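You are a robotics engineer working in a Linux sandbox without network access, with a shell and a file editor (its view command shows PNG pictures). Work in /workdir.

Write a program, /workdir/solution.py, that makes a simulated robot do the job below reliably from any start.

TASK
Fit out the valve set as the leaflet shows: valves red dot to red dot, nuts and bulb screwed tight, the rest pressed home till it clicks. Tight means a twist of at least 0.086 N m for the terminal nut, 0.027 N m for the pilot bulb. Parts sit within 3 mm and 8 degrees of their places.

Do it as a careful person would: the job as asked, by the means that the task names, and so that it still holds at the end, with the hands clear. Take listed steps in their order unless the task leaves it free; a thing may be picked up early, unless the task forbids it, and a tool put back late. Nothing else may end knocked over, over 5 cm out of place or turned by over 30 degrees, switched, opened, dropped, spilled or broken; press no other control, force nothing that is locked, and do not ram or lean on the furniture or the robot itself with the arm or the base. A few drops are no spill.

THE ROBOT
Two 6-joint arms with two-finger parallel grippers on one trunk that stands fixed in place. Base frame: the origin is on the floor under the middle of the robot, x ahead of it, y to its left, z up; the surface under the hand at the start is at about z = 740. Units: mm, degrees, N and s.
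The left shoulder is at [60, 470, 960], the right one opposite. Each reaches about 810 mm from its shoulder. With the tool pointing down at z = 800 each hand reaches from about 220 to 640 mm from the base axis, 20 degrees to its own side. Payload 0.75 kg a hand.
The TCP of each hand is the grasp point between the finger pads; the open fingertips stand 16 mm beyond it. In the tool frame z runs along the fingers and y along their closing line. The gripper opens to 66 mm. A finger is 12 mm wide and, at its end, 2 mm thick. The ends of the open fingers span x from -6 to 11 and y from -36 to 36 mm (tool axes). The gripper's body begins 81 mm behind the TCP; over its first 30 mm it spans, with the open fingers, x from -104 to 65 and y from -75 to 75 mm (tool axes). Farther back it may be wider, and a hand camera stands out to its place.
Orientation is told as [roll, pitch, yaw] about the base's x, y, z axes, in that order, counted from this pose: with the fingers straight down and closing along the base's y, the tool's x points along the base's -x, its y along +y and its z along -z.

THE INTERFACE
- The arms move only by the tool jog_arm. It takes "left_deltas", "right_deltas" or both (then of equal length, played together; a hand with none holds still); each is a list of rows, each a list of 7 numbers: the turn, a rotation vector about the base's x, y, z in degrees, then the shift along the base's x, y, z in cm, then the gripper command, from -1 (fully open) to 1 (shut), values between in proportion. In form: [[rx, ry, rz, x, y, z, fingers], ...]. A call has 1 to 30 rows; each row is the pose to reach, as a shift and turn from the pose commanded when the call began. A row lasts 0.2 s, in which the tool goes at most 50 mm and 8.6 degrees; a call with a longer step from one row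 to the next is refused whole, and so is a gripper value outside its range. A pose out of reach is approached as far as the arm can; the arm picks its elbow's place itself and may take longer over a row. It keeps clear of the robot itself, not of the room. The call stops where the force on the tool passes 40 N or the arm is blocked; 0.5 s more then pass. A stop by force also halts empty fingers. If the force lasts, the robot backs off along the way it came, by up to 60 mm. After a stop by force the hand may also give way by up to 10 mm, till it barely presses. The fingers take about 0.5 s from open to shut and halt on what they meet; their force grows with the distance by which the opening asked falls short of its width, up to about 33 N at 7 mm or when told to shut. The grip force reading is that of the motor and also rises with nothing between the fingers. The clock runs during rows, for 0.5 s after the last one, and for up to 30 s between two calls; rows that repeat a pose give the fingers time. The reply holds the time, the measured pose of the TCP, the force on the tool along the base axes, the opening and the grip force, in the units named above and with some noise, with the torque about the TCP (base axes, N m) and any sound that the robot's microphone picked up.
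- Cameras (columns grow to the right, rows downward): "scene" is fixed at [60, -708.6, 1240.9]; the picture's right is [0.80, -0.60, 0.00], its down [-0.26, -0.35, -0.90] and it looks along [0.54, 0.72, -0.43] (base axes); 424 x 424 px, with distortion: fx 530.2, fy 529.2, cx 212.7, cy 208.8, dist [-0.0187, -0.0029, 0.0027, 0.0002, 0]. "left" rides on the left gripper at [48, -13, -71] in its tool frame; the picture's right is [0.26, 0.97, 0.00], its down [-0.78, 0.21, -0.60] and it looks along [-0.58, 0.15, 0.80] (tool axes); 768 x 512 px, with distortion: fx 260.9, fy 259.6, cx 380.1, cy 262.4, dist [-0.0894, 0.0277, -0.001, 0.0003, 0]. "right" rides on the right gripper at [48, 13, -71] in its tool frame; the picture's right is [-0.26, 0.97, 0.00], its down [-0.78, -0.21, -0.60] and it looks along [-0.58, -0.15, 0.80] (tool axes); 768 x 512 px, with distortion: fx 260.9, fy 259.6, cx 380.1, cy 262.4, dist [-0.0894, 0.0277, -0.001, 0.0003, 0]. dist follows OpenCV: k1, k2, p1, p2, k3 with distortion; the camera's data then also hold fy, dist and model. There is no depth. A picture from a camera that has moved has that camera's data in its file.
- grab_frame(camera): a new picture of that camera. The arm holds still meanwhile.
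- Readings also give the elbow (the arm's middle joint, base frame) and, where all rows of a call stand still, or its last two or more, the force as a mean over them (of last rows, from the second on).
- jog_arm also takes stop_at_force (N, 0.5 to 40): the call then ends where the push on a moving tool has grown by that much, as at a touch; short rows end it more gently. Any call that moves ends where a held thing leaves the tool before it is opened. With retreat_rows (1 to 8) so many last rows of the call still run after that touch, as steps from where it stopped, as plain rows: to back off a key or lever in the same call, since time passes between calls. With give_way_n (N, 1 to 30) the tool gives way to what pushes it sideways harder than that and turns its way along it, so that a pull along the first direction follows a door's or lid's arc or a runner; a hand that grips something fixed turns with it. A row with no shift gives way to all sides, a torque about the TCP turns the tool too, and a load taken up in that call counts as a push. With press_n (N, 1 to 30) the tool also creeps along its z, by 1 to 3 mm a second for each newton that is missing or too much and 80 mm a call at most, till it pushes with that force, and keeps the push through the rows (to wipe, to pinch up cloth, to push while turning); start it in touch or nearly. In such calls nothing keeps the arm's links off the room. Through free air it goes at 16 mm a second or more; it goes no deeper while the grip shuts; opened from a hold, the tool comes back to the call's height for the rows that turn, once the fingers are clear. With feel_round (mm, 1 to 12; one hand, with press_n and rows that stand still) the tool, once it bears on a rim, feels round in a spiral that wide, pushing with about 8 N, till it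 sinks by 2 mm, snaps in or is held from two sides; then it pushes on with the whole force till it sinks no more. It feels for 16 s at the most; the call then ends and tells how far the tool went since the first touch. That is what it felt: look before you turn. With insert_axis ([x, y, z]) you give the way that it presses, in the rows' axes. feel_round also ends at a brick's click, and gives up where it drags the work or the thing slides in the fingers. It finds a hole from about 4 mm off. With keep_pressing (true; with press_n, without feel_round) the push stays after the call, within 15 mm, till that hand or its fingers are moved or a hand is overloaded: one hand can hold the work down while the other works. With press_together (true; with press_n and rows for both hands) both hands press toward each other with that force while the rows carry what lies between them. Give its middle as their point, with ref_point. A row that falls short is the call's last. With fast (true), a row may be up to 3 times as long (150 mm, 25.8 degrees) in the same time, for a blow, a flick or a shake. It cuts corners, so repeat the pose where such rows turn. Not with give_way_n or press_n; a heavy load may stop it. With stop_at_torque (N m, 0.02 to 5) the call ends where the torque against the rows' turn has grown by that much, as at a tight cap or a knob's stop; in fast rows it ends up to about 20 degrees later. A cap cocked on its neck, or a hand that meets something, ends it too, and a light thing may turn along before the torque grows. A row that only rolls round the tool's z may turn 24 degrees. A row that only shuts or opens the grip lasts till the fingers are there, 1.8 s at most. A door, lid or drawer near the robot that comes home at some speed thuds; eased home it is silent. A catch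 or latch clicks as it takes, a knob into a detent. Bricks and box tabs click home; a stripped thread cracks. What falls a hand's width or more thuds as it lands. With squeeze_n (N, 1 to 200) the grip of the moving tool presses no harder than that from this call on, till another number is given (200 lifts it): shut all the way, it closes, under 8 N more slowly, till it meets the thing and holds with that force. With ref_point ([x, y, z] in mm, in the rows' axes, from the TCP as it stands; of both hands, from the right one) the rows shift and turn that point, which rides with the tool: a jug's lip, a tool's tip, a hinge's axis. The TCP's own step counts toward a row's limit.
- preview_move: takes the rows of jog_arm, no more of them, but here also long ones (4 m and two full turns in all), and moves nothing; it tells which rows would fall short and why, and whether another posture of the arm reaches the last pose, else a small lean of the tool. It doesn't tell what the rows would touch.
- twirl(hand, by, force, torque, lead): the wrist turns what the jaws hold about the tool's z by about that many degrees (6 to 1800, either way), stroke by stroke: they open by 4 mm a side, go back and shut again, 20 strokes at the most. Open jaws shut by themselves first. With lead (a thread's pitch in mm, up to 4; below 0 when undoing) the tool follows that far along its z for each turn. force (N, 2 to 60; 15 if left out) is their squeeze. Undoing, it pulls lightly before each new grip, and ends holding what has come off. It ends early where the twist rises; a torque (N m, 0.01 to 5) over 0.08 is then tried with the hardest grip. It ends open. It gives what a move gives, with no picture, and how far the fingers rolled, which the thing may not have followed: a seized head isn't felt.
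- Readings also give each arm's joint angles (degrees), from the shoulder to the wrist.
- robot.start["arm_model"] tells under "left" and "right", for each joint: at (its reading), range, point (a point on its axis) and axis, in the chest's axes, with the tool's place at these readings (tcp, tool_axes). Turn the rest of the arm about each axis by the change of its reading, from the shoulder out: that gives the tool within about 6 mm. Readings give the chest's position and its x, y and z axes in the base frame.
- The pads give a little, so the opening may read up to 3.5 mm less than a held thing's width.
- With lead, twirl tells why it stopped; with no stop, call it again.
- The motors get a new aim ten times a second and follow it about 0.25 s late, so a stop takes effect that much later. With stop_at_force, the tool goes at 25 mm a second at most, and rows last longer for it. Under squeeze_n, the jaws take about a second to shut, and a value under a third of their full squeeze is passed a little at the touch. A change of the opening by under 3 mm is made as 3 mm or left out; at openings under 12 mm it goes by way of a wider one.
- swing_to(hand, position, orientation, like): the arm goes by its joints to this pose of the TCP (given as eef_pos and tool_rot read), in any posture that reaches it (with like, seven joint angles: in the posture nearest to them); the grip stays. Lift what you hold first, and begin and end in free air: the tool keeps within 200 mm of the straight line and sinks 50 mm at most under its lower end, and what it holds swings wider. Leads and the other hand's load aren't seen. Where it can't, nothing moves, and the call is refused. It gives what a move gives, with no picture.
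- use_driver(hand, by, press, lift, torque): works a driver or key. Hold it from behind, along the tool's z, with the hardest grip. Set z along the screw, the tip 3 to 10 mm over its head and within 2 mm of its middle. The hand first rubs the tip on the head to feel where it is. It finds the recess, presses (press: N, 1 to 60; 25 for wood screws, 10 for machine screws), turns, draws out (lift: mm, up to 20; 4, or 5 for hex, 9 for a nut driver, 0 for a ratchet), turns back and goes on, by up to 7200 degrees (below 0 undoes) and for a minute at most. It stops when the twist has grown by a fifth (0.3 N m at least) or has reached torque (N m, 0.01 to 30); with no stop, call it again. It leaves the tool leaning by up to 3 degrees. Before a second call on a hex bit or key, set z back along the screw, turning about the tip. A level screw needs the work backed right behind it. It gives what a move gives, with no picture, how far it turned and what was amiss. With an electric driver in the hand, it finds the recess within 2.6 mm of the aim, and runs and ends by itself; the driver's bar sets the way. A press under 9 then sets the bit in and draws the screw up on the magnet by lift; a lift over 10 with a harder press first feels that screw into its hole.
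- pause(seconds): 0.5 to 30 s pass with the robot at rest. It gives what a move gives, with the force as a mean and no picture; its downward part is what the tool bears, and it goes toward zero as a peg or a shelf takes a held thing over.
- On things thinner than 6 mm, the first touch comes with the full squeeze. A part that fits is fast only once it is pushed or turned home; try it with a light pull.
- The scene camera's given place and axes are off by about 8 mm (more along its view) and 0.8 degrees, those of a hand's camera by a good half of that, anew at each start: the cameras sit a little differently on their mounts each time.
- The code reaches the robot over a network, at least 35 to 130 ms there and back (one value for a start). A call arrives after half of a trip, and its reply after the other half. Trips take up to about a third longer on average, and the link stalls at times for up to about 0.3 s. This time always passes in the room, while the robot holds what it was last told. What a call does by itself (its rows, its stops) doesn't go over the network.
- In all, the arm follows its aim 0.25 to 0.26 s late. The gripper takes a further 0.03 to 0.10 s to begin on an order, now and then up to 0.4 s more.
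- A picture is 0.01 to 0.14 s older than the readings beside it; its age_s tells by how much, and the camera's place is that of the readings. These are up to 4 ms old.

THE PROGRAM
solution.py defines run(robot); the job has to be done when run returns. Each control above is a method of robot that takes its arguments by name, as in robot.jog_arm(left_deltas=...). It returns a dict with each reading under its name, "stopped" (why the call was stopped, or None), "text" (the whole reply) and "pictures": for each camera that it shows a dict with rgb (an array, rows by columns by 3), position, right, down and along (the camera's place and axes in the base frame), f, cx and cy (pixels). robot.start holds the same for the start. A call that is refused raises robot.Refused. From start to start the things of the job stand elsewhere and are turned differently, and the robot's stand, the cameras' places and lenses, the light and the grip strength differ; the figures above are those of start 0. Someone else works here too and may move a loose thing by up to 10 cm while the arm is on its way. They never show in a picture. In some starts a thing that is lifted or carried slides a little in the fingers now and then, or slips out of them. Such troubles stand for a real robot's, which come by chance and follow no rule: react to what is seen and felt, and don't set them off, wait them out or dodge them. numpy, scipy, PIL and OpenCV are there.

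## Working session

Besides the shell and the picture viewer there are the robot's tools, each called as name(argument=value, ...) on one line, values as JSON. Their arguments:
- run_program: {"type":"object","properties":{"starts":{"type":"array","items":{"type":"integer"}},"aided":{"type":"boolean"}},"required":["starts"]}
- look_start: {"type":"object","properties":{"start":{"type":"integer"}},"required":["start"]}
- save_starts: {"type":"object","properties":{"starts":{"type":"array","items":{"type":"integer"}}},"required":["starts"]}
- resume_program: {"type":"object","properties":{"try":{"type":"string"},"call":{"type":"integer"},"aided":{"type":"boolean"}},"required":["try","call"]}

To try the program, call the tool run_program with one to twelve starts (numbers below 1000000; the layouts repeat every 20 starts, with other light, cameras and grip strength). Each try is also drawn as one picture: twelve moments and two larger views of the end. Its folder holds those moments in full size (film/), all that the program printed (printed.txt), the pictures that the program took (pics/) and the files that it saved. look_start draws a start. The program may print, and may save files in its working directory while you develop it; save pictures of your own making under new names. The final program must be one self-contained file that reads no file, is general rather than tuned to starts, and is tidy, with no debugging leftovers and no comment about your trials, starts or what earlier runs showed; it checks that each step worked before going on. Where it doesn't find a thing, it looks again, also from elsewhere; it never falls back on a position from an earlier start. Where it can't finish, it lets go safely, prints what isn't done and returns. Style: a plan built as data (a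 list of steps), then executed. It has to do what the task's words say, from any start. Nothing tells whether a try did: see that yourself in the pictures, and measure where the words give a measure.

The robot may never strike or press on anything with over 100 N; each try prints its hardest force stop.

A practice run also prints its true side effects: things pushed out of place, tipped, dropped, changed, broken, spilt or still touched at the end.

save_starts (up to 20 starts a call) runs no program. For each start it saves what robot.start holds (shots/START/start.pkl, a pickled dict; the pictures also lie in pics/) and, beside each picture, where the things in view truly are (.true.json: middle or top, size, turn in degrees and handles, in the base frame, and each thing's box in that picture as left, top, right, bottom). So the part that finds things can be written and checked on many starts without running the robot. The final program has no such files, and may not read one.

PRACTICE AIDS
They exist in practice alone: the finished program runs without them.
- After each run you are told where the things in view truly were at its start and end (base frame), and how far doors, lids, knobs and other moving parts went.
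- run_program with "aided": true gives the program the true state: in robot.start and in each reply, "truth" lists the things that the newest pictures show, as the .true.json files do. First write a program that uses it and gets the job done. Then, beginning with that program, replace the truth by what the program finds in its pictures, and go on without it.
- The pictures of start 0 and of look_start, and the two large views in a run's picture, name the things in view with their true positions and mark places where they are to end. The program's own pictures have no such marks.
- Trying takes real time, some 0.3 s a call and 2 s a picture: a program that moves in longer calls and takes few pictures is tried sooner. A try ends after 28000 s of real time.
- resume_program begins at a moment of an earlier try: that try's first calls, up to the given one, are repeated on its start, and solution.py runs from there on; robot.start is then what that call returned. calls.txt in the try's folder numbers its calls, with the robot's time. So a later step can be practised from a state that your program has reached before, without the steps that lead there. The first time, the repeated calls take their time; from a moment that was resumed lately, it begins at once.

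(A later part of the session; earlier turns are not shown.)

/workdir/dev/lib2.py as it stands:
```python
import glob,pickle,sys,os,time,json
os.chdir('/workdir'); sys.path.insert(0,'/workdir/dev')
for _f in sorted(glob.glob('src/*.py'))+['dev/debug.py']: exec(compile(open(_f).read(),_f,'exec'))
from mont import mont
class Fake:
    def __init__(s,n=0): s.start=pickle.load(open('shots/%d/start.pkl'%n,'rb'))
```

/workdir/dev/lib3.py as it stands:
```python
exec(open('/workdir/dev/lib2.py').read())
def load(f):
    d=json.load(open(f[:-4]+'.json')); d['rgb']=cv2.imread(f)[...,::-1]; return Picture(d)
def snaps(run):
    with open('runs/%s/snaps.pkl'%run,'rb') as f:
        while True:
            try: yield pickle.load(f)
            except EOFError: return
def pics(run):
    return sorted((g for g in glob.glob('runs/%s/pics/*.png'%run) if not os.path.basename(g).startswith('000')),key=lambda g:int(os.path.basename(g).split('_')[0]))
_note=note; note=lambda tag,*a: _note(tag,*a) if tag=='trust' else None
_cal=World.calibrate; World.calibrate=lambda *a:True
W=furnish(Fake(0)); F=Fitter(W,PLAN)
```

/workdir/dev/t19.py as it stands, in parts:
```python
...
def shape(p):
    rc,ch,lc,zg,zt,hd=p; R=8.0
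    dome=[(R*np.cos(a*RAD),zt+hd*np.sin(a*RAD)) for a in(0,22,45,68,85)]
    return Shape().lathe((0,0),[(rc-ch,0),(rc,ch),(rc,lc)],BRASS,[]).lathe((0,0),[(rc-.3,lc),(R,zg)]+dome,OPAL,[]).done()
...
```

View /workdir/runs/046_start821/film.png

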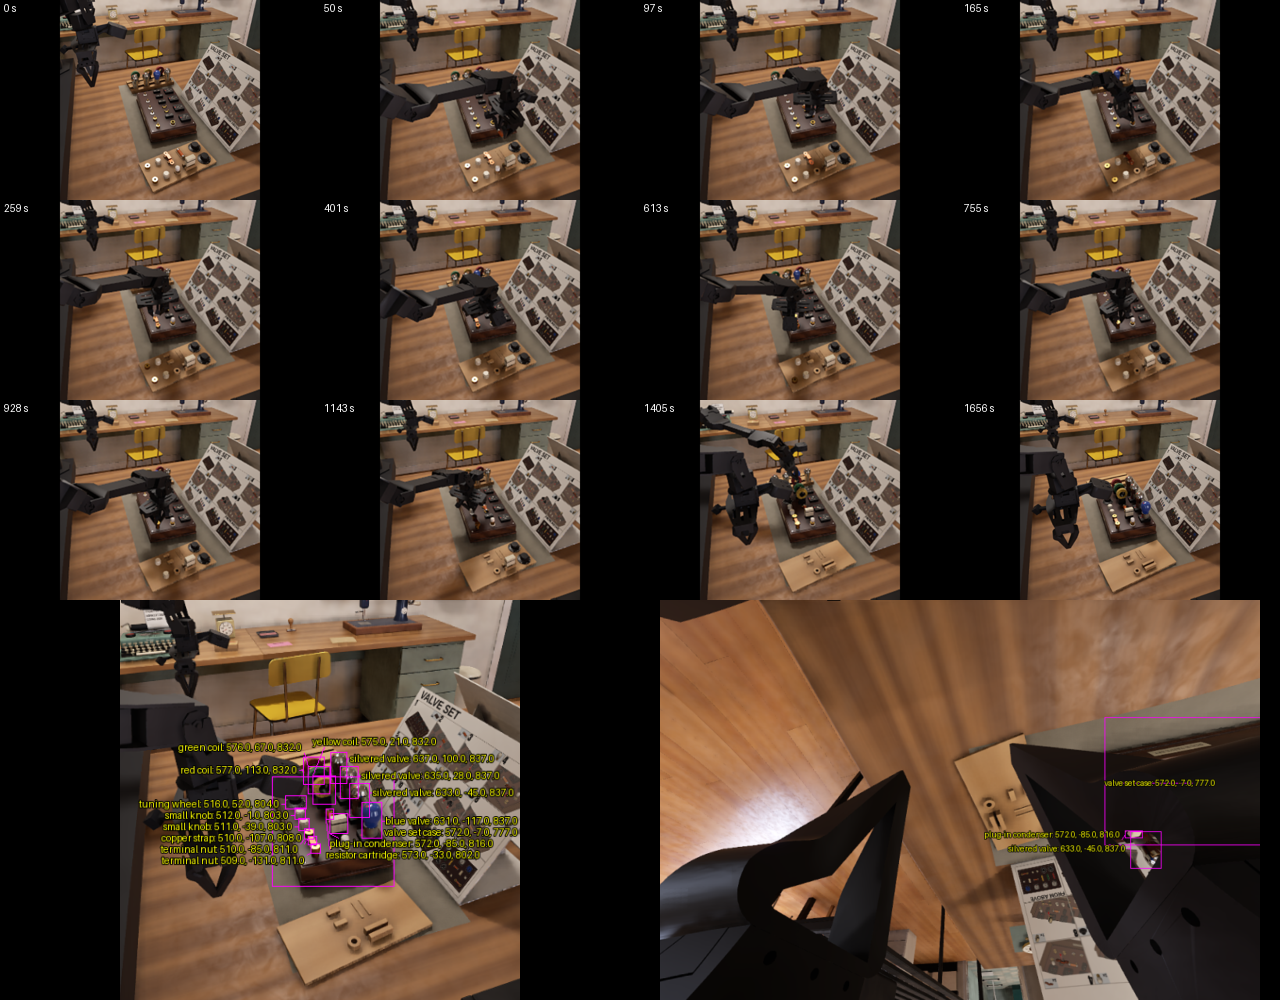

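```bash
cd /workdir; cat > dev/t046.txt <<E
812 557 2 -92 618 36 622 108 617 -36 615 -108 563 122 561 76 560 30 556 -76 558 -24 503 119 501 61 497 8 496 -30 494 -76
813 523 8 -87 582 47 579 119 586 -25 590 -98 519 128 521 82 524 36 529 -70 526 -18 459 120 462 62 463 9 465 -29 467 -75
814 494 4 -92 556 38 558 109 554 -34 553 -106 499 124 498 78 496 32 493 -74 495 -23 439 120 437 62 434 9 433 -29 431 -75
815 558 8 -86 617 48 612 120 622 -25 626 -97 552 128 555 82 558 36 565 -70 562 -19 492 119 496 61 498 8 500 -30 504 -76
816 504 -11 -96 570 18 577 90 562 -53 555 -125 519 108 514 62 509 17 498 -89 503 -37 459 109 453 52 445 -1 441 -39 436 -84
817 572 -1 -84 630 41 622 114 637 -30 644 -102 562 119 566 73 571 27 582 -78 576 -26 503 108 508 50 512 -3 515 -40 520 -86
818 491 -4 -86 549 36 544 108 555 -36 560 -108 484 115 487 69 491 24 498 -82 494 -30 424 106 429 48 430 -5 433 -43 437 -89
819 488 5 -88 548 43 545 115 551 -29 554 -102 485 125 487 79 489 33 493 -73 491 -21 425 117 428 59 428 6 429 -32 431 -78
820 563 -4 -88 623 34 620 107 626 -38 629 -110 560 116 562 70 564 24 568 -82 566 -30 500 109 503 51 503 -2 504 -40 506 -86
821 572 -7 -92 635 28 637 100 633 -45 631 -117 577 113 576 67 575 21 572 -85 573 -33 517.5 110 516 52 512 -1 511 -39 510 -85
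822 501 -98 -96 566 -68 573 4 559 -140 552 -211 515 21 510 -24 506 -70 495 -175 500.3 -124 455 23 449 -35 442 -88 438 -125 433 -171
823 505 -2 -95 570 28 576 100 564 -43 557 -116 519 117 514 71 510 26 500 -80 505 -28 458 118 453 60 446 7 443 -30 438 -76
E
echo "(821 whL and 822 res are placeholders, not measured)"; python dev/truthfit.py dev/t046.txt; cat dev/lastpics.py; ls runs/046_start821/pics | tail -5; ls runs/046_start821/pics | wc -l; head -20 runs/046_start821/calls.txt | cut -c1-200
```

```text
(821 whL and 822 res are placeholders, not measured)
812 v2(-0.1 -2.1) v1(-0.2 -0.6) v3(-0.1 -0.6) blue(-0.1 -0.1) red(-0.1 -0.1) green(-0.1 -0.4) yel(-0.1 0.2) cond(-0.0 -0.1) res(-0.0 0.0) rest max 0.3
813 v2(0.1 -1.1) v1(0.0 -0.4) v3(0.2 -0.8) blue(1.3 -0.6) red(-0.0 0.2) green(0.0 -0.2) yel(0.1 0.4) cond(0.2 -0.0) res(0.1 -0.4) rest max 0.2
814 v2(-0.0 -0.6) v1(0.9 -0.6) v3(0.0 -0.6) blue(0.0 0.4) red(-0.4 0.0) green(-0.4 0.3) yel(-0.4 -0.4) cond(-0.3 -0.4) res(0.7 0.1) rest max 0.6
815 v2(0.1 -0.4) v1(-0.1 -0.4) v3(1.3 -0.3) blue(1.4 -1.2) red(-0.1 0.2) green(-0.0 0.1) yel(0.1 -0.0) cond(0.3 -0.3) res(1.2 0.2) rest max 0.5
816 v2(-0.0 0.3) v1(-0.4 -0.5) v3(-0.6 -0.1) blue(-0.3 0.7) red(-0.1 -0.1) green(0.2 -0.1) yel(-0.5 -0.3) cond(0.1 0.1) res(-0.2 -0.5) rest max 0.5
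817 v2(0.2 0.1) v1(-1.2 -0.7) v3(-0.4 -0.0) blue(-0.1 -0.2) red(-0.1 0.1) green(0.1 -0.5) yel(0.3 -0.0) cond(-0.1 0.5) res(-0.4 -0.3) rest max 0.7
818 v2(-0.1 -0.8) v1(-0.2 -0.5) v3(0.2 -0.2) blue(0.4 -0.5) red(0.3 0.2) green(0.4 -0.2) yel(-0.4 0.5) cond(-0.2 -0.4) res(-0.3 -0.5) rest max 0.5
819 v2(0.2 -0.4) v1(0.1 -0.4) v3(0.3 -0.4) blue(1.3 -0.4) red(-0.3 0.0) green(-0.3 0.1) yel(-0.2 0.2) cond(-0.2 -0.1) res(-0.2 0.0) rest max 0.5
820 v2(0.5 -0.5) v1(-0.6 -0.7) v3(0.5 -0.2) blue(0.6 0.0) red(0.1 -0.3) green(0.1 -0.0) yel(0.2 0.2) cond(0.3 0.1) res(0.2 0.1) rest max 0.5
821 v2(-0.6 -0.1) v1(-0.6 -0.1) v3(0.4 0.0) blue(0.4 0.1) red(0.1 -0.5) green(0.1 -0.2) yel(0.1 0.2) cond(0.1 0.2) res(0.1 -0.3) rest max 0.3
822 v2(-0.1 -0.3) v1(-0.4 -0.7) v3(0.2 0.1) blue(-0.4 0.3) red(0.6 -0.1) green(-0.2 -0.5) yel(0.0 0.2) cond(-0.4 -0.0) res(0.3 0.0) rest max 0.6
823 v2(0.0 -0.4) v1(-0.2 -1.2) v3(-0.7 0.2) blue(0.6 0.0) red(0.2 0.5) green(0.4 -0.2) yel(-0.4 0.0) cond(0.1 -0.1) res(-0.2 0.1) rest max 0.7
v2 mean [ 0.  -0.5] sd [0.2 0.6] max 2.1
v1 mean [-0.2 -0.6] sd [0.5 0.2] max 1.4
v3 mean [ 0.1 -0.2] sd [0.5 0.3] max 1.3
blue mean [ 0.4 -0.1] sd [0.6 0.5] max 1.9
red mean [0. 0.] sd [0.3 0.2] max 0.6
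green mean [ 0.  -0.1] sd [0.2 0.2] max 0.5
yel mean [-0.1  0.1] sd [0.3 0.2] max 0.6
cond mean [-0. -0.] sd [0.2 0.2] max 0.5
res mean [ 0.1 -0.1] sd [0.4 0.3] max 1.2
whL mean [-0.  -0.1] sd [0.2 0.2] max 0.5
whR mean [0.  0.1] sd [0.2 0.3] max 0.5
knL mean [0.1 0.1] sd [0.2 0.2] max 0.6
knR mean [-0. -0.] sd [0.3 0.3] max 0.7
nut mean [ 0. -0.] sd [0.2 0.2] max 0.6
import sys,glob,os,cv2,numpy as np
run=sys.argv[1]; side=sys.argv[2]; back=list(map(int,sys.argv[3:]))
f=sorted(glob.glob('runs/%s/pics/*_%s.png'%(run,side)),key=lambda g:int(os.path.basename(g).split('_')[0]))
ims=[(((cv2.imread(f[-k])[::-1,::-1]/255.)**.7)*255).astype('u1') for k in back]
cv2.imwrite('v.png',np.vstack([np.hstack(ims[k:k+2]) for k in range(0,len(ims),2)]))
973_left.png
975_left.json
975_left.png
996_left.json
996_left.png
388
1 5.4 s swing_to
2 5.5 s grab_frame
3 9.2 s swing_to
4 9.3 s grab_frame
5 13.4 s swing_to
6 13.5 s grab_frame
7 17.5 s swing_to
8 19.0 s swing_to
9 19.1 s grab_frame
10 22.7 s swing_to
11 22.8 s grab_frame
12 26.9 s swing_to
13 28.9 s swing_to
14 29.1 s grab_frame
15 33.0 s swing_to
16 33.1 s grab_frame
17 37.1 s swing_to
18 38.2 s jog_arm
19 40.1 s swing_to
20 40.3 s grab_frame
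```

```bash
cd /workdir; cat > dev/endviews.py <<'E'
import sys,glob,cv2,numpy as np
runs=sorted(glob.glob('runs/%s_start*'%sys.argv[1])); tiles=[]
for r in runs:
    f=sorted(glob.glob(r+'/film/*.png'))[-1]; im=cv2.imread(f)
    s=im.shape[0]/424
    c=im[int(130*s):int(330*s),int(110*s):int(350*s)]
    c=cv2.resize(c,(480,400),interpolation=cv2.INTER_CUBIC); c=((c/255.)**.75*255).astype('u1')
    cv2.putText(c,r[-3:],(5,20),0,.7,(0,255,255),2); tiles.append(c)
while len(tiles)%4: tiles.append(tiles[0]*0)
cv2.imwrite('v.png',np.vstack([np.hstack(tiles[k:k+4]) for k in range(0,len(tiles),4)]))
E
python dev/endviews.py 046; python - <<'E'
import glob,os,cv2,numpy as np
ims=[]
for run,ks in (('046_start821',(1,12)),('046_start822',(1,12))):
    for side,k in (('left',ks[1]),('right',ks[0])):
        f=sorted(glob.glob('runs/%s/pics/*_%s.png'%(run,side)),key=lambda g:int(os.path.basename(g).split('_')[0]))
        ims.append((((cv2.imread(f[-k])[::-1,::-1]/255.)**.7)*255).astype('u1'))
cv2.imwrite('v2.png',np.vstack([np.hstack(ims[k:k+2]) for k in (0,2)]))
E
```

```text
(no output)
```

View /workdir/v.png

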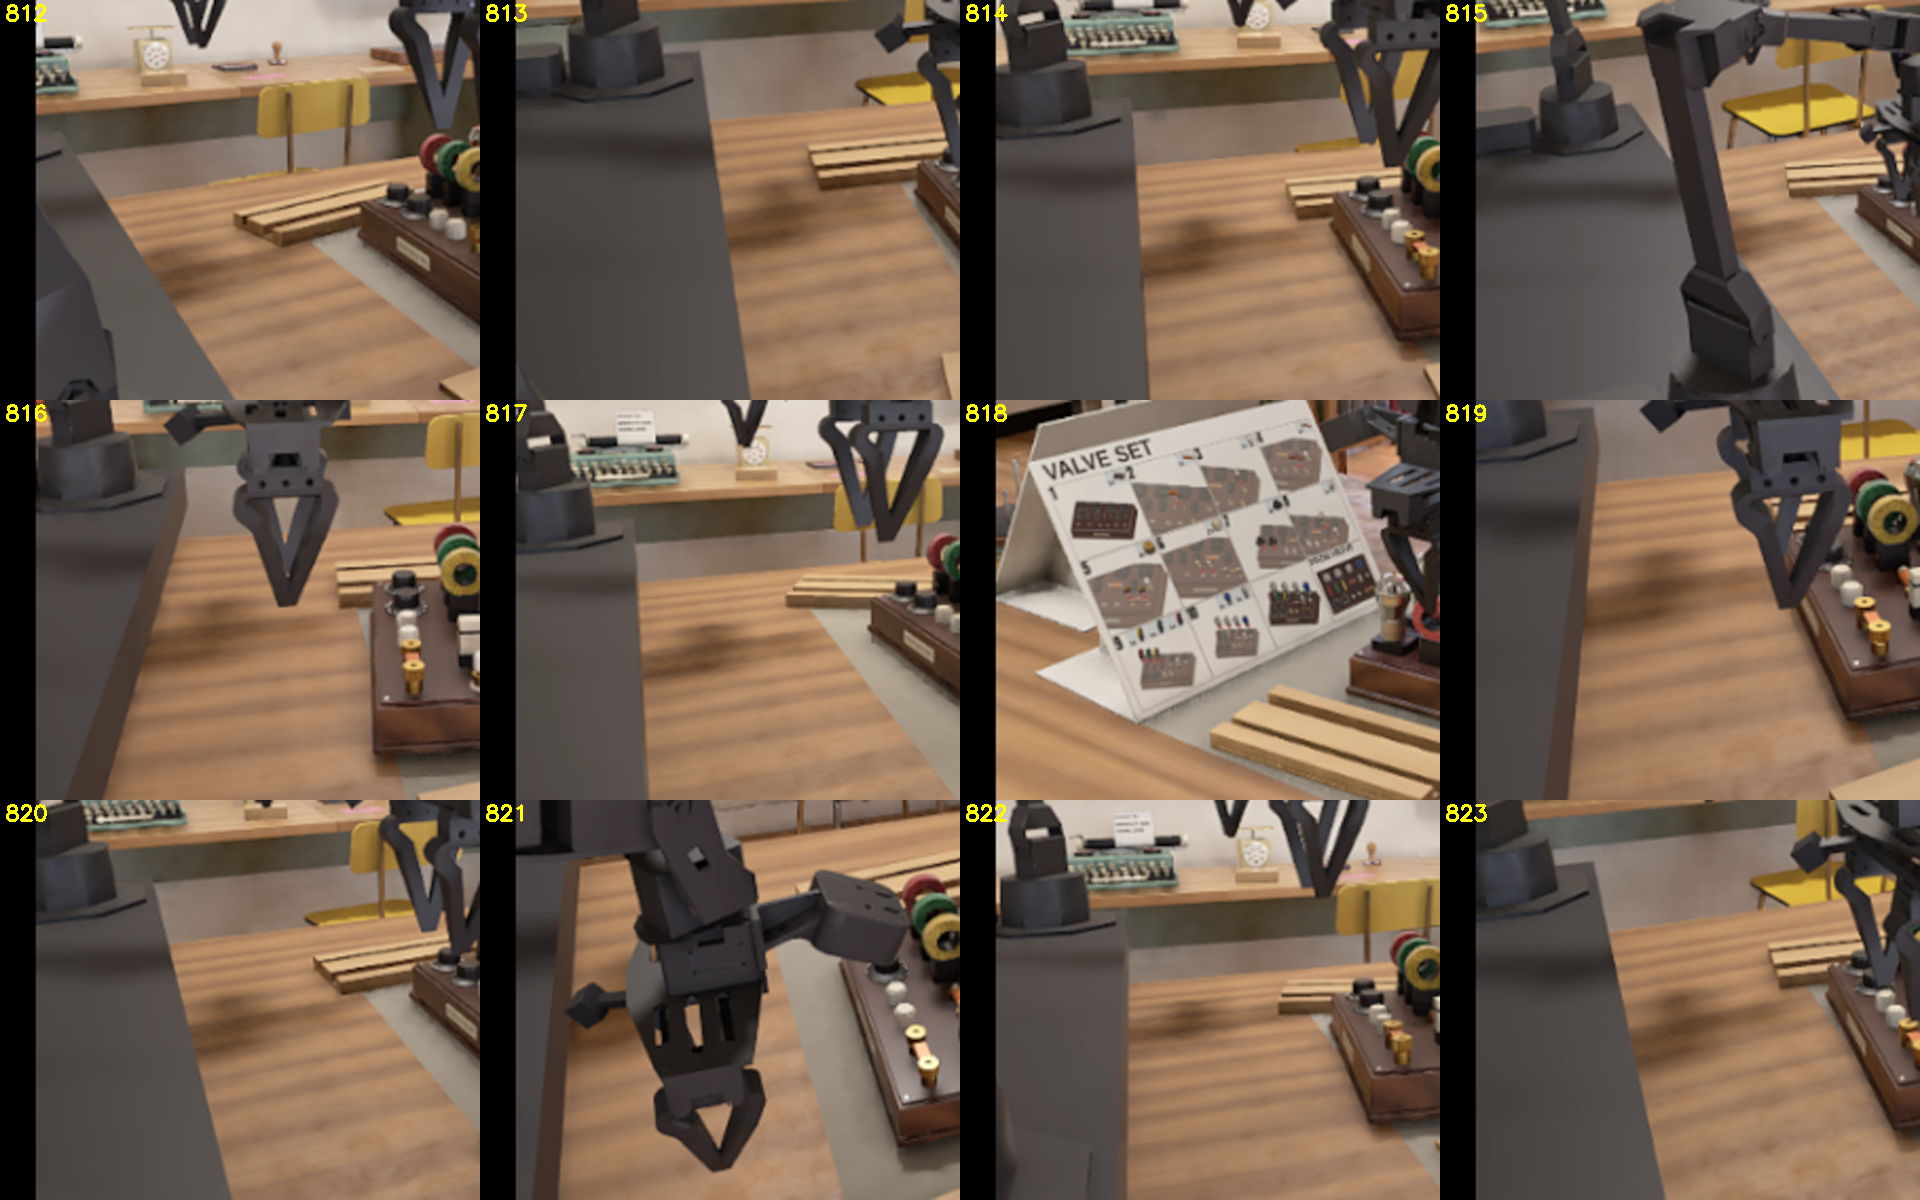

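View /workdir/v2.png

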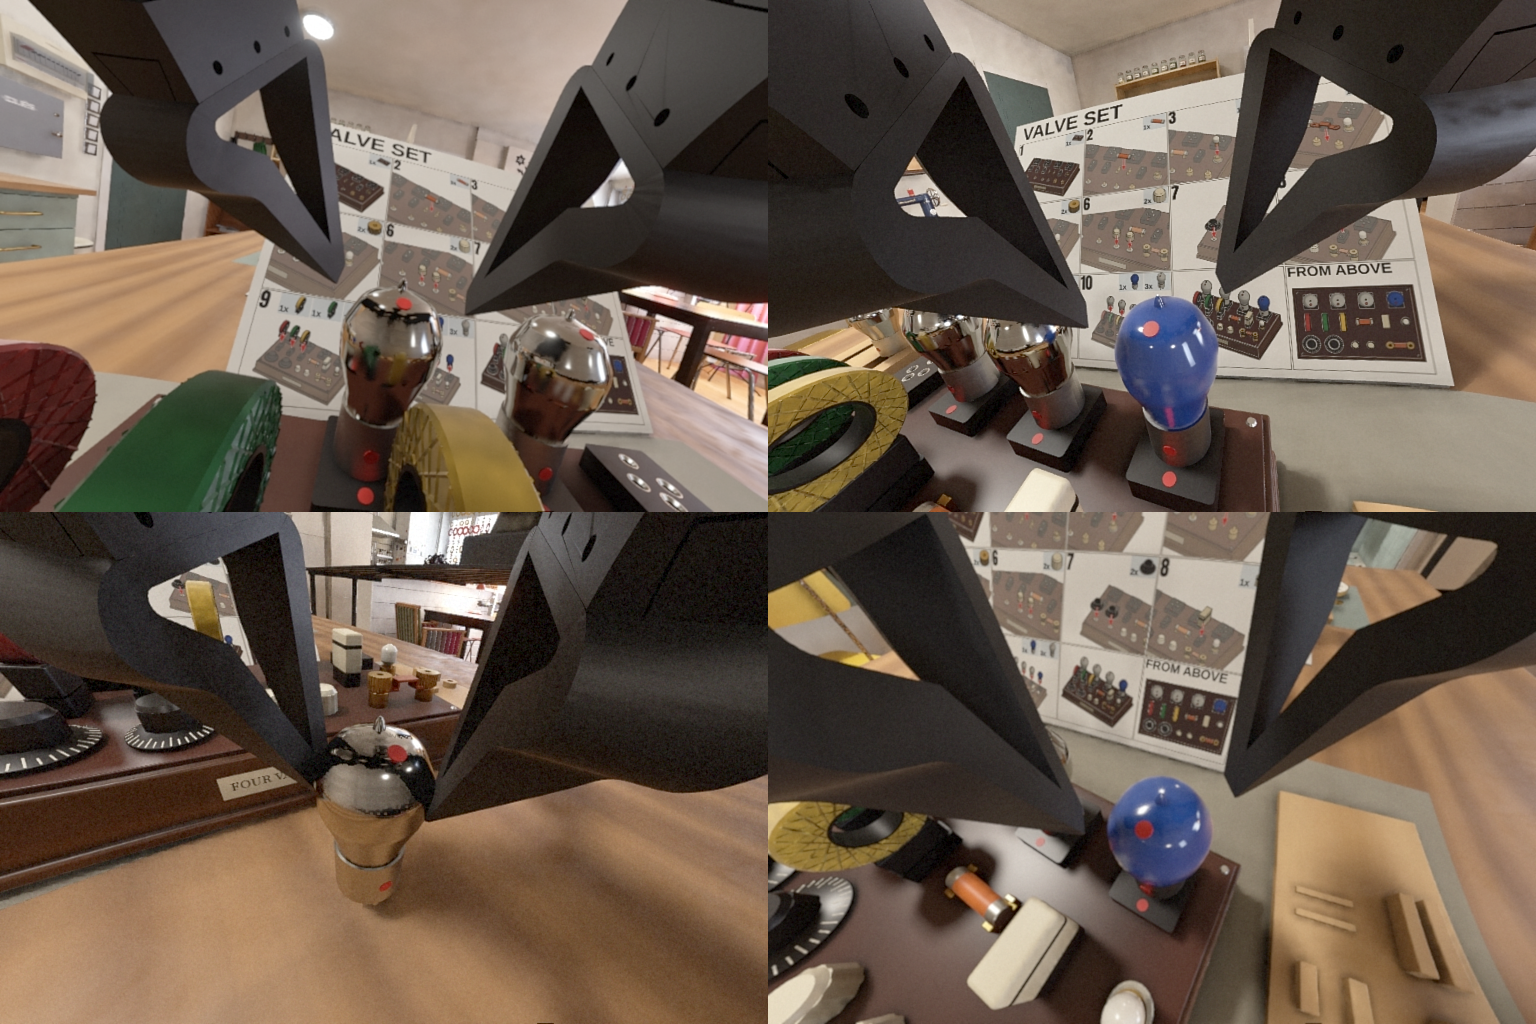

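```bash
cd /workdir; python - <<'E'
import cv2,glob
print(cv2.imread(sorted(glob.glob('runs/046_start812/film/*.png'))[-1]).shape)
E
cat > dev/endviews.py <<'E'
import sys,glob,cv2,numpy as np
runs=sorted(glob.glob('runs/%s_start*'%sys.argv[1])); tiles=[]
for r in runs:
    f=sorted(glob.glob(r+'/film/*.png'))[-1]; im=cv2.imread(f)
    h,w=im.shape[:2]; im=im[:,(w-h)//2:(w+h)//2]; s=h/424
    c=im[int(120*s):int(320*s),int(110*s):int(350*s)]
    c=cv2.resize(c,(480,400),interpolation=cv2.INTER_CUBIC); c=((c/255.)**.75*255).astype('u1')
    cv2.putText(c,r[-3:],(5,20),0,.7,(0,255,255),2); tiles.append(c)
while len(tiles)%4: tiles.append(tiles[0]*0)
cv2.imwrite('v.png',np.vstack([np.hstack(tiles[k:k+4]) for k in range(0,len(tiles),4)]))
E
python dev/endviews.py 046; python - <<'E'
import glob,os,cv2,numpy as np
f=sorted(glob.glob('runs/046_start821/pics/*_left.png'),key=lambda g:int(os.path.basename(g).split('_')[0]))
print(len(f))
ims=[cv2.resize((((cv2.imread(f[-k])[::-1,::-1]/255.)**.7)*255).astype('u1'),(576,384)) for k in (1,4,22,28,32,36)]
cv2.imwrite('v2.png',np.vstack([np.hstack(ims[k:k+3]) for k in (0,3)]))
E
```

```text
(400, 640, 3)
50
```

View /workdir/v.png

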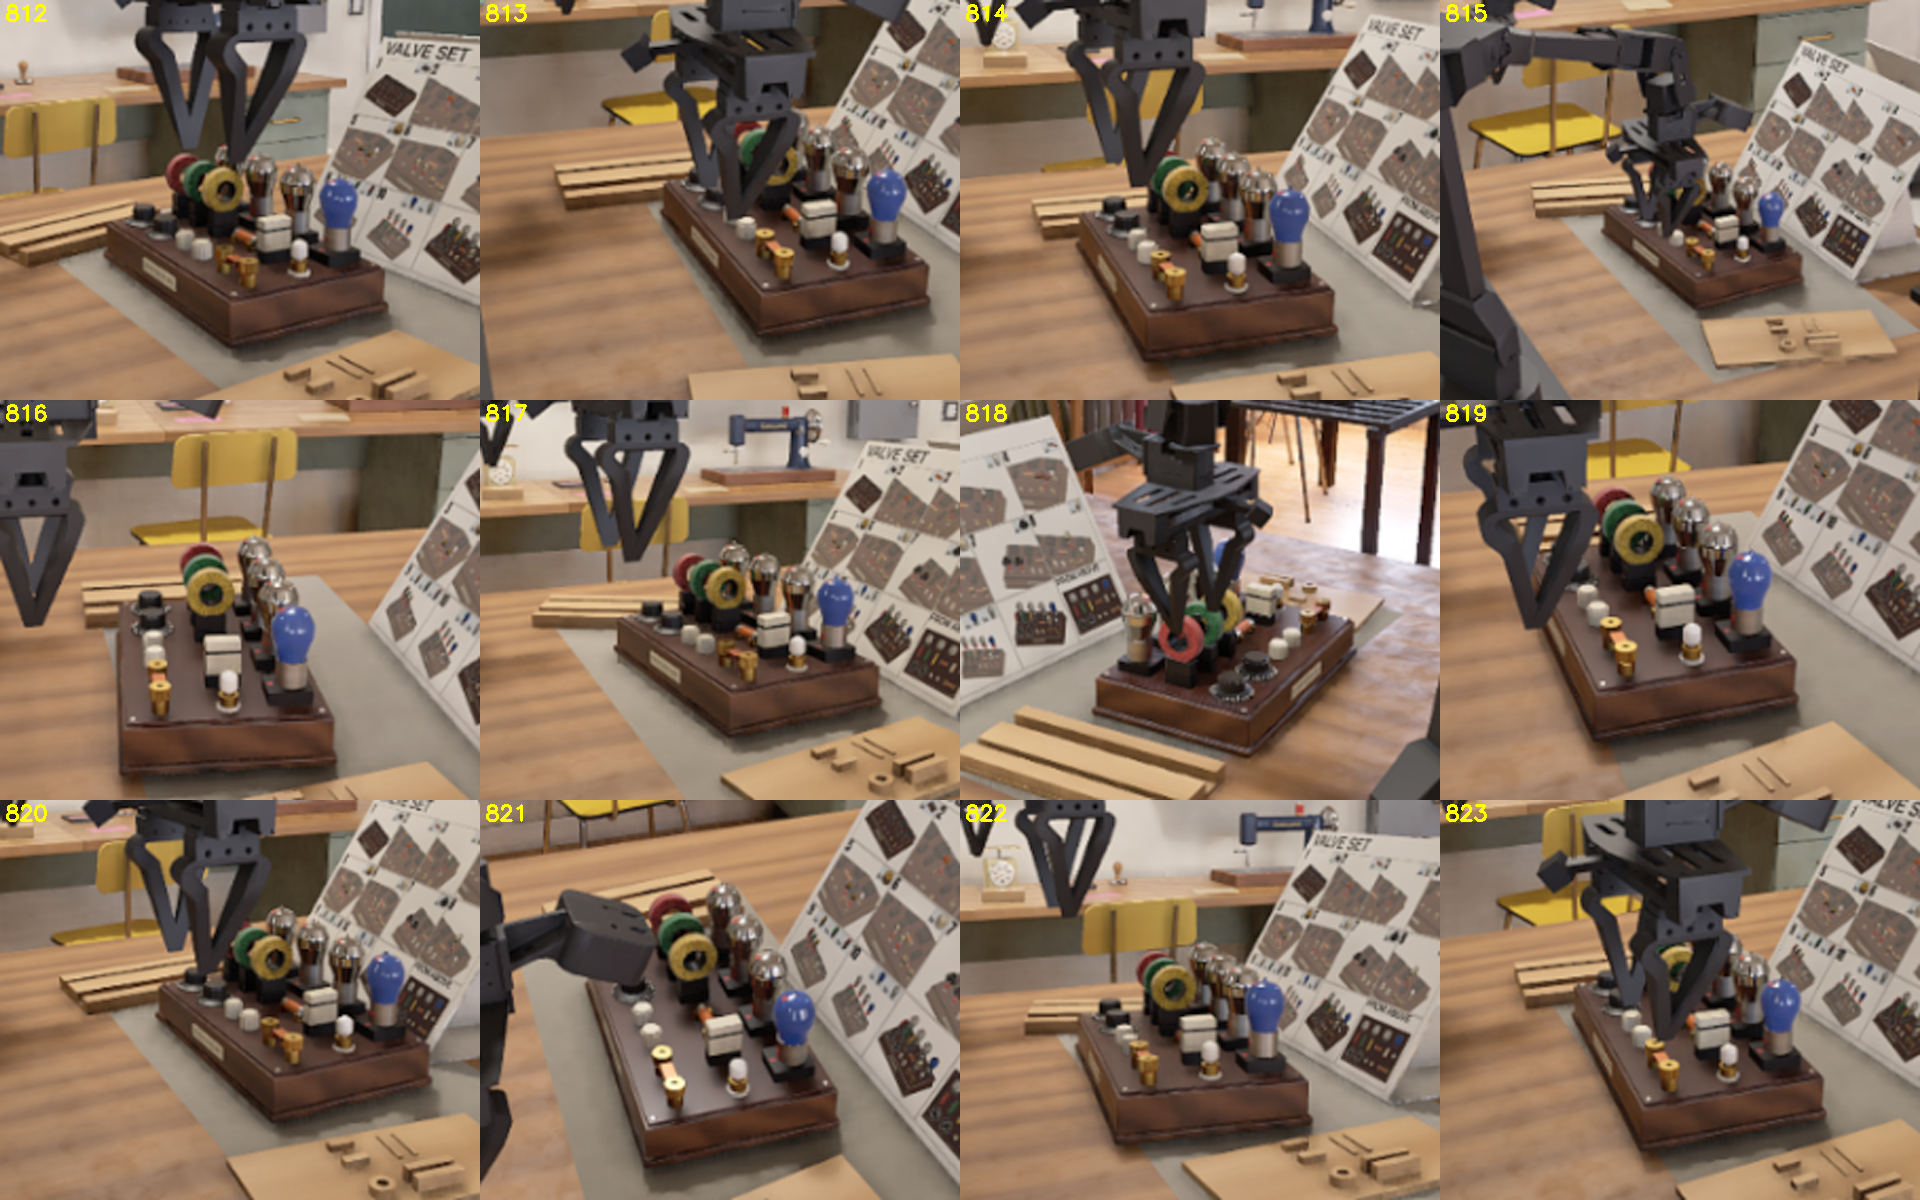

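View /workdir/v2.png

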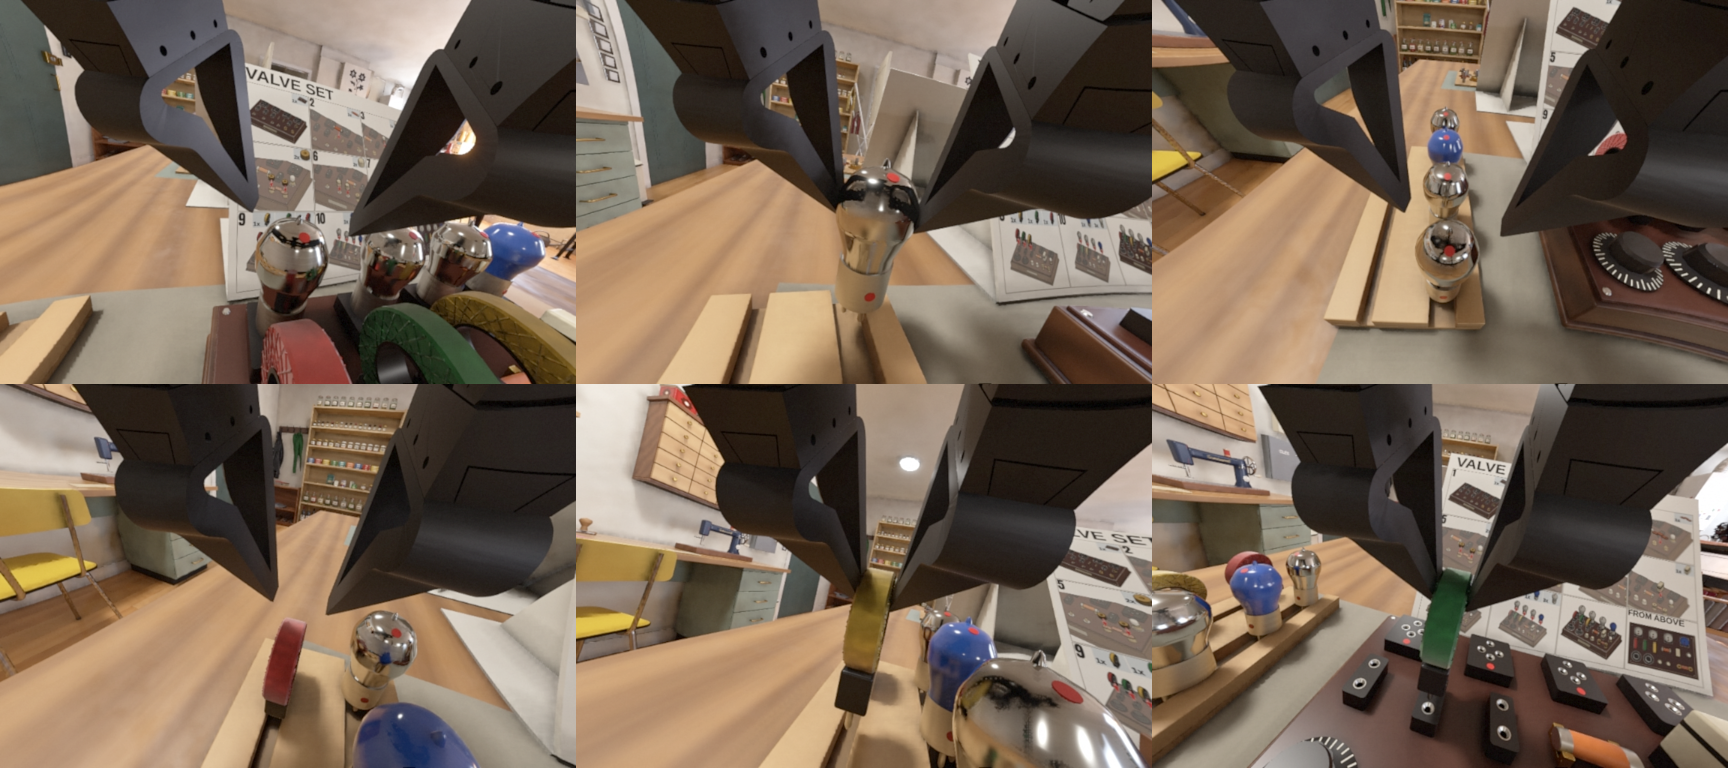

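```bash
cd /workdir
for d in runs/0{2,3,4}*_start*; do s=${d##*start}; grep -h -E "left the fingers|not seen well|did not close" $d/printed.txt 2>/dev/null | sed "s|^|$(basename $d) L$((s%20)) |" ; done | cut -c1-130 | head -80; cat dev/t50.py; cat dev/x_rim.py
```

```text
021_start318 L18 left knob: the fingers did not close on the left knob
024_start504 L4 green coil: the green coil has left the fingers
024_start509 L9 green coil: the green coil has left the fingers
029_start707 L7 resistor: the fingers did not close on the resistor
029_start722 L2 pilot bulb: the fingers did not close on the pilot bulb
029_start722 L2 pilot bulb: the fingers did not close on the pilot bulb
039_start704 L4 pilot bulb: the pilot bulb has left the fingers
039_start704 L4 pilot bulb: the pilot bulb has left the fingers
039_start704 L4 pilot bulb: the fingers did not close on the pilot bulb
039_start704 L4 pilot bulb: the pilot bulb has left the fingers
039_start705 L5 pilot bulb: the fingers did not close on the pilot bulb
039_start705 L5 pilot bulb: the fingers did not close on the pilot bulb
039_start705 L5 pilot bulb: the pilot bulb has left the fingers
039_start709 L9 pilot bulb: the fingers did not close on the pilot bulb
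exec(open('/workdir/dev/lib3.py').read())
rng=np.random.default_rng(int(sys.argv[1]))
def layout():
    dy=rng.choice([0,0,0,-100,100])
    cy=rng.uniform(-7,7)+rng.uniform(-5,5); by=rng.uniform(-26,26); ry_=rng.uniform(-28,28)
    return dict(case=(rng.uniform(480,580),dy+rng.uniform(-10,10),cy),
      board=(rng.uniform(450,600),dy-252-abs(by)*1.2-rng.uniform(0,25),by),
      rack=(rng.uniform(430,595),dy+252+abs(ry_)*1.2+rng.uniform(0,25),ry_))
t0=time.time()
while time.time()-t0<500:
    L=layout(); W=furnish(Fake(0)); F=Fitter(W,PLAN); P=F.planner
    for n,(x,y,a) in L.items(): W.stands[n].at=pose((x,y,TABLE),rz(-90+a))
    out=[]
    for step in PLAN:
        part=W.parts[step.name]; src=W.pose(part); seat=F.seat(step); kind=part.kind
        g=P.grasp(part,src,seat); c=g.cost if g else 99; tag=''
        if kind.stands and (g is None or g.cost>8):
            d=P.by_way_of_table(part,src,seat,g.cost-3 if g else 60)
            if d:
                g2=P.grasp(part,d[1],seat); c=d[0].cost+g2.cost; tag='t'
        if c==99 and kind.otherwise:
            g=P.grasp(part,src,seat,kind=kind.otherwise); c=g.cost if g else 99; tag='o'
        if c==99:
            g=P.grasp(part,src,seat,kind=kind.makeshift); tag='M%.0f'%g.cost if g else 'NONE'
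        if c>18 or tag=='o': out.append('%s:%.0f%s'%(step.name,c,tag))
        W.attach(part,W.stands['case'],seat)
    print({k:np.round(v).astype(int).tolist() for k,v in L.items()},out,flush=True)
_hold=hold
def hold(kind,h,lean,sway):
    if kind.width==50: lean=np.sign(lean+.1)*max(abs(lean),40); sway=np.sign(sway+.1)*24
    return _hold(kind,h,lean,sway)
def run(robot):
    F=Fitter(furnish(robot),PLAN); F.survey(FIRST_LOOKS,CLOSE_LOOKS)
    g=F.planner.grasp
    F.planner.grasp=lambda part,a,b,bound=60.,kind=None,steepest=64: None if (kind or part.kind).width==14.5 else g(part,a,b,bound,kind,steepest)
    for st in PLAN[10:13]:
        note('=====',st.name,F)
        try: F.carry_out(st)
        except Trouble as t: print('FAILED',st.name,t); break
    F.withdraw()
ATTEMPTS=3
```

```bash
cd /workdir; cat dev/lib3.py | head -30; sed -e 's/dy=rng.choice(\[0,0,0,-100,100\])/dy=float(sys.argv[2])/' -e 's/^t0=time.time()/CONDENSER.otherwise=replace(CONDENSER,width=34.2,room=15,tips=26,bite=8,closing=(0,),sways=range(-24,25,8),centred=True)\nt0=time.time()/' dev/t50.py > dev/t52.py; (python dev/t52.py 1 -100 > /tmp/a.txt 2>&1 &) ; python dev/t52.py 2 100 > /tmp/b.txt 2>&1; sleep 20; cat /tmp/a.txt; echo; cat /tmp/b.txt; cp dev/final_d.py solution.py
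```

```text
exec(open('/workdir/dev/lib2.py').read())
def load(f):
    d=json.load(open(f[:-4]+'.json')); d['rgb']=cv2.imread(f)[...,::-1]; return Picture(d)
def snaps(run):
    with open('runs/%s/snaps.pkl'%run,'rb') as f:
        while True:
            try: yield pickle.load(f)
            except EOFError: return
def pics(run):
    return sorted((g for g in glob.glob('runs/%s/pics/*.png'%run) if not os.path.basename(g).startswith('000')),key=lambda g:int(os.path.basename(g).split('_')[0]))
_note=note; note=lambda tag,*a: _note(tag,*a) if tag=='trust' else None
_cal=World.calibrate; World.calibrate=lambda *a:True
W=furnish(Fake(0)); F=Fitter(W,PLAN)
{'case': [511, -102, 5], 'board': [574, -384, -19], 'rack': [521, 183, 25]} ['yellow coil:7o']
{'case': [510, -101, 4], 'board': [470, -373, -9], 'rack': [464, 178, 16]} ['yellow coil:7o']
{'case': [576, -96, 1], 'board': [531, -360, -1], 'rack': [457, 209, 27]} ['green coil:8o', 'yellow coil:99NONE']
{'case': [541, -92, -4], 'board': [456, -373, 6], 'rack': [506, 172, 15]} ['yellow coil:10o']
{'case': [564, -100, 6], 'board': [527, -377, 5], 'rack': [454, 189, -13]} ['green coil:7o', 'yellow coil:12o']
{'case': [499, -108, 5], 'board': [578, -393, -16], 'rack': [575, 184, 17]} ['yellow coil:7o']
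{'case': [564, -104, -8], 'board': [482, -377, 8], 'rack': [563, 191, 12]} ['yellow coil:99NONE']
{'case': [539, -110, -5], 'board': [551, -400, 21], 'rack': [566, 179, -4]} ['yellow coil:14o']
{'case': [563, -109, 0], 'board': [574, -373, 14], 'rack': [492, 179, -16]} ['green coil:9o', 'yellow coil:99NONE']
{'case': [506, -102, -1], 'board': [466, -374, -5], 'rack': [493, 203, -28]} ['yellow coil:7o']
{'case': [561, -103, 1], 'board': [532, -380, 19], 'rack': [594, 167, 7]} ['green coil:8o', 'yellow coil:14o']
{'case': [550, -107, -8], 'board': [506, -378, -13], 'rack': [540, 181, 15]} ['yellow coil:99NONE']
{'case': [525, -103, 5], 'board': [466, -371, 12], 'rack': [477, 169, -8]} ['yellow coil:8o']
{'case': [559, -95, -2], 'board': [540, -404, 25], 'rack': [544, 183, 15]} ['yellow coil:13o']
{'case': [531, -94, -6], 'board': [494, -389, -15], 'rack': [517, 180, -21]} ['yellow coil:10o']
{'case': [492, -95, 6], 'board': [478, -375, -11], 'rack': [468, 196, 19]} ['yellow coil:6o']
{'case': [532, -104, 3], 'board': [509, -383, 7], 'rack': [463, 190, 11]} ['yellow coil:8o']
{'case': [518, -100, 2], 'board': [453, -373, 7], 'rack': [590, 167, -7]} ['yellow coil:8o']
{'case': [482, -104, 3], 'board': [600, -377, -15], 'rack': [570, 194, 23]} ['yellow coil:6o']
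{'case': [483, -101, 6], 'board': [506, -372, -7], 'rack': [451, 175, 15]} ['yellow coil:5o']
{'case': [566, -95, 0], 'board': [540, -377, 15], 'rack': [559, 165, 6]} ['yellow coil:15o']
{'case': [533, -98, -1], 'board': [455, -359, 2], 'rack': [541, 185, 15]} ['yellow coil:9o']
{'case': [494, -96, 0], 'board': [491, -377, -18], 'rack': [438, 157, 1]} ['yellow coil:6o']
{'case': [575, -94, -4], 'board': [551, -376, -3], 'rack': [585, 183, 26]} ['yellow coil:99NONE']
{'case': [506, -105, -7], 'board': [493, -380, -21], 'rack': [552, 175, 6]} ['yellow coil:19']
{'case': [496, -102, -3], 'board': [453, -358, -4], 'rack': [466, 175, 10]} ['yellow coil:7o']
{'case': [563, -109, 3], 'board': [464, -388, -10], 'rack': [554, 193, -27]} ['green coil:8o', 'yellow coil:14o']
{'case': [522, -108, -6], 'board': [589, -378, -8], 'rack': [449, 180, 21]} ['yellow coil:10o']
{'case': [483, -94, -5], 'board': [568, -383, 7], 'rack': [541, 177, 7]} []
{'case': [545, -91, -9], 'board': [502, -398, -23], 'rack': [441, 187, 26]} ['yellow coil:14o']
{'case': [522, -98, -3], 'board': [595, -367, 3], 'rack': [568, 153, 0]} ['yellow coil:9o']
{'case': [520, -91, -1], 'board': [547, -374, 6], 'rack': [441, 170, -14]} ['yellow coil:7o']
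{'case': [517, -109, -8], 'board': [546, -383, 25], 'rack': [441, 187, -28]} ['yellow coil:11o']
{'case': [508, -94, -2], 'board': [562, -374, 16], 'rack': [563, 188, -13]} ['yellow coil:7o']
{'case': [529, -100, -3], 'board': [522, -384, -16], 'rack': [465, 189, -14]} ['yellow coil:10o']
{'case': [497, -100, 1], 'board': [506, -369, 1], 'rack': [512, 166, -11]} ['yellow coil:7o']
{'case': [572, -97, 0], 'board': [474, -383, 17], 'rack': [503, 189, 18]} ['green coil:8o', 'yellow coil:99NONE']
{'case': [534, -101, 0], 'board': [468, -395, -15], 'rack': [544, 183, -8]} ['yellow coil:10o']
{'case': [500, -100, 2], 'board': [508, -387, 16], 'rack': [471, 187, 27]} ['yellow coil:7o']
{'case': [521, -104, 1], 'board': [572, -371, -6], 'rack': [475, 192, 27]} ['yellow coil:8o']
{'case': [551, -106, 11], 'board': [498, -375, 8], 'rack': [496, 176, -12]} ['green coil:6o', 'yellow coil:10o']

{'case': [540, 105, -5], 'board': [478, -173, 16], 'rack': [475, 396, -23]} ['condenser:6o']
{'case': [522, 103, -3], 'board': [595, -173, -4], 'rack': [495, 368, 9]} ['resistor:99NONE']
{'case': [512, 108, -2], 'board': [521, -194, 20], 'rack': [448, 373, 15]} []
{'case': [544, 98, 0], 'board': [527, -178, 9], 'rack': [572, 386, 20]} []
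{'case': [549, 97, 7], 'board': [528, -178, 17], 'rack': [447, 353, 0]} []
{'case': [519, 109, 2], 'board': [539, -196, 21], 'rack': [497, 379, 19]} []
{'case': [482, 107, -8], 'board': [465, -170, 5], 'rack': [511, 394, -22]} []
{'case': [542, 100, 4], 'board': [595, -173, 13], 'rack': [544, 371, 4]} ['resistor:28t']
{'case': [481, 96, -8], 'board': [451, -199, 22], 'rack': [448, 373, 16]} []
{'case': [519, 97, 6], 'board': [529, -164, -9], 'rack': [454, 388, -25]} []
{'case': [571, 109, -3], 'board': [459, -164, 6], 'rack': [523, 386, -12]} ['condenser:10o']
{'case': [570, 107, -9], 'board': [569, -156, -2], 'rack': [591, 379, 9]} ['resistor:22t', 'condenser:7o']
{'case': [525, 106, -8], 'board': [574, -173, 6], 'rack': [561, 370, -6]} ['resistor:21t', 'condenser:4o']
{'case': [568, 101, 8], 'board': [557, -186, 24], 'rack': [521, 390, -26]} []
{'case': [501, 95, -10], 'board': [520, -198, 21], 'rack': [449, 388, 10]} []
{'case': [550, 92, 4], 'board': [520, -175, 7], 'rack': [533, 379, -8]} []
{'case': [537, 109, 3], 'board': [557, -192, -18], 'rack': [590, 366, -6]} ['resistor:20t']
{'case': [575, 93, -4], 'board': [528, -182, -11], 'rack': [511, 385, 8]} ['condenser:8o']
{'case': [487, 107, 7], 'board': [594, -177, -20], 'rack': [560, 391, -17]} ['resistor:99NONE']
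{'case': [488, 105, 3], 'board': [456, -183, 11], 'rack': [477, 382, -15]} []
{'case': [499, 99, 3], 'board': [477, -174, -2], 'rack': [531, 369, -8]} []
{'case': [507, 90, 5], 'board': [584, -187, 9], 'rack': [458, 372, 13]} []
{'case': [579, 95, 0], 'board': [540, -193, 25], 'rack': [468, 385, 26]} ['condenser:11o']
{'case': [484, 102, -6], 'board': [524, -184, -21], 'rack': [517, 386, -20]} []
{'case': [502, 109, 7], 'board': [543, -165, -8], 'rack': [472, 366, 8]} []
```

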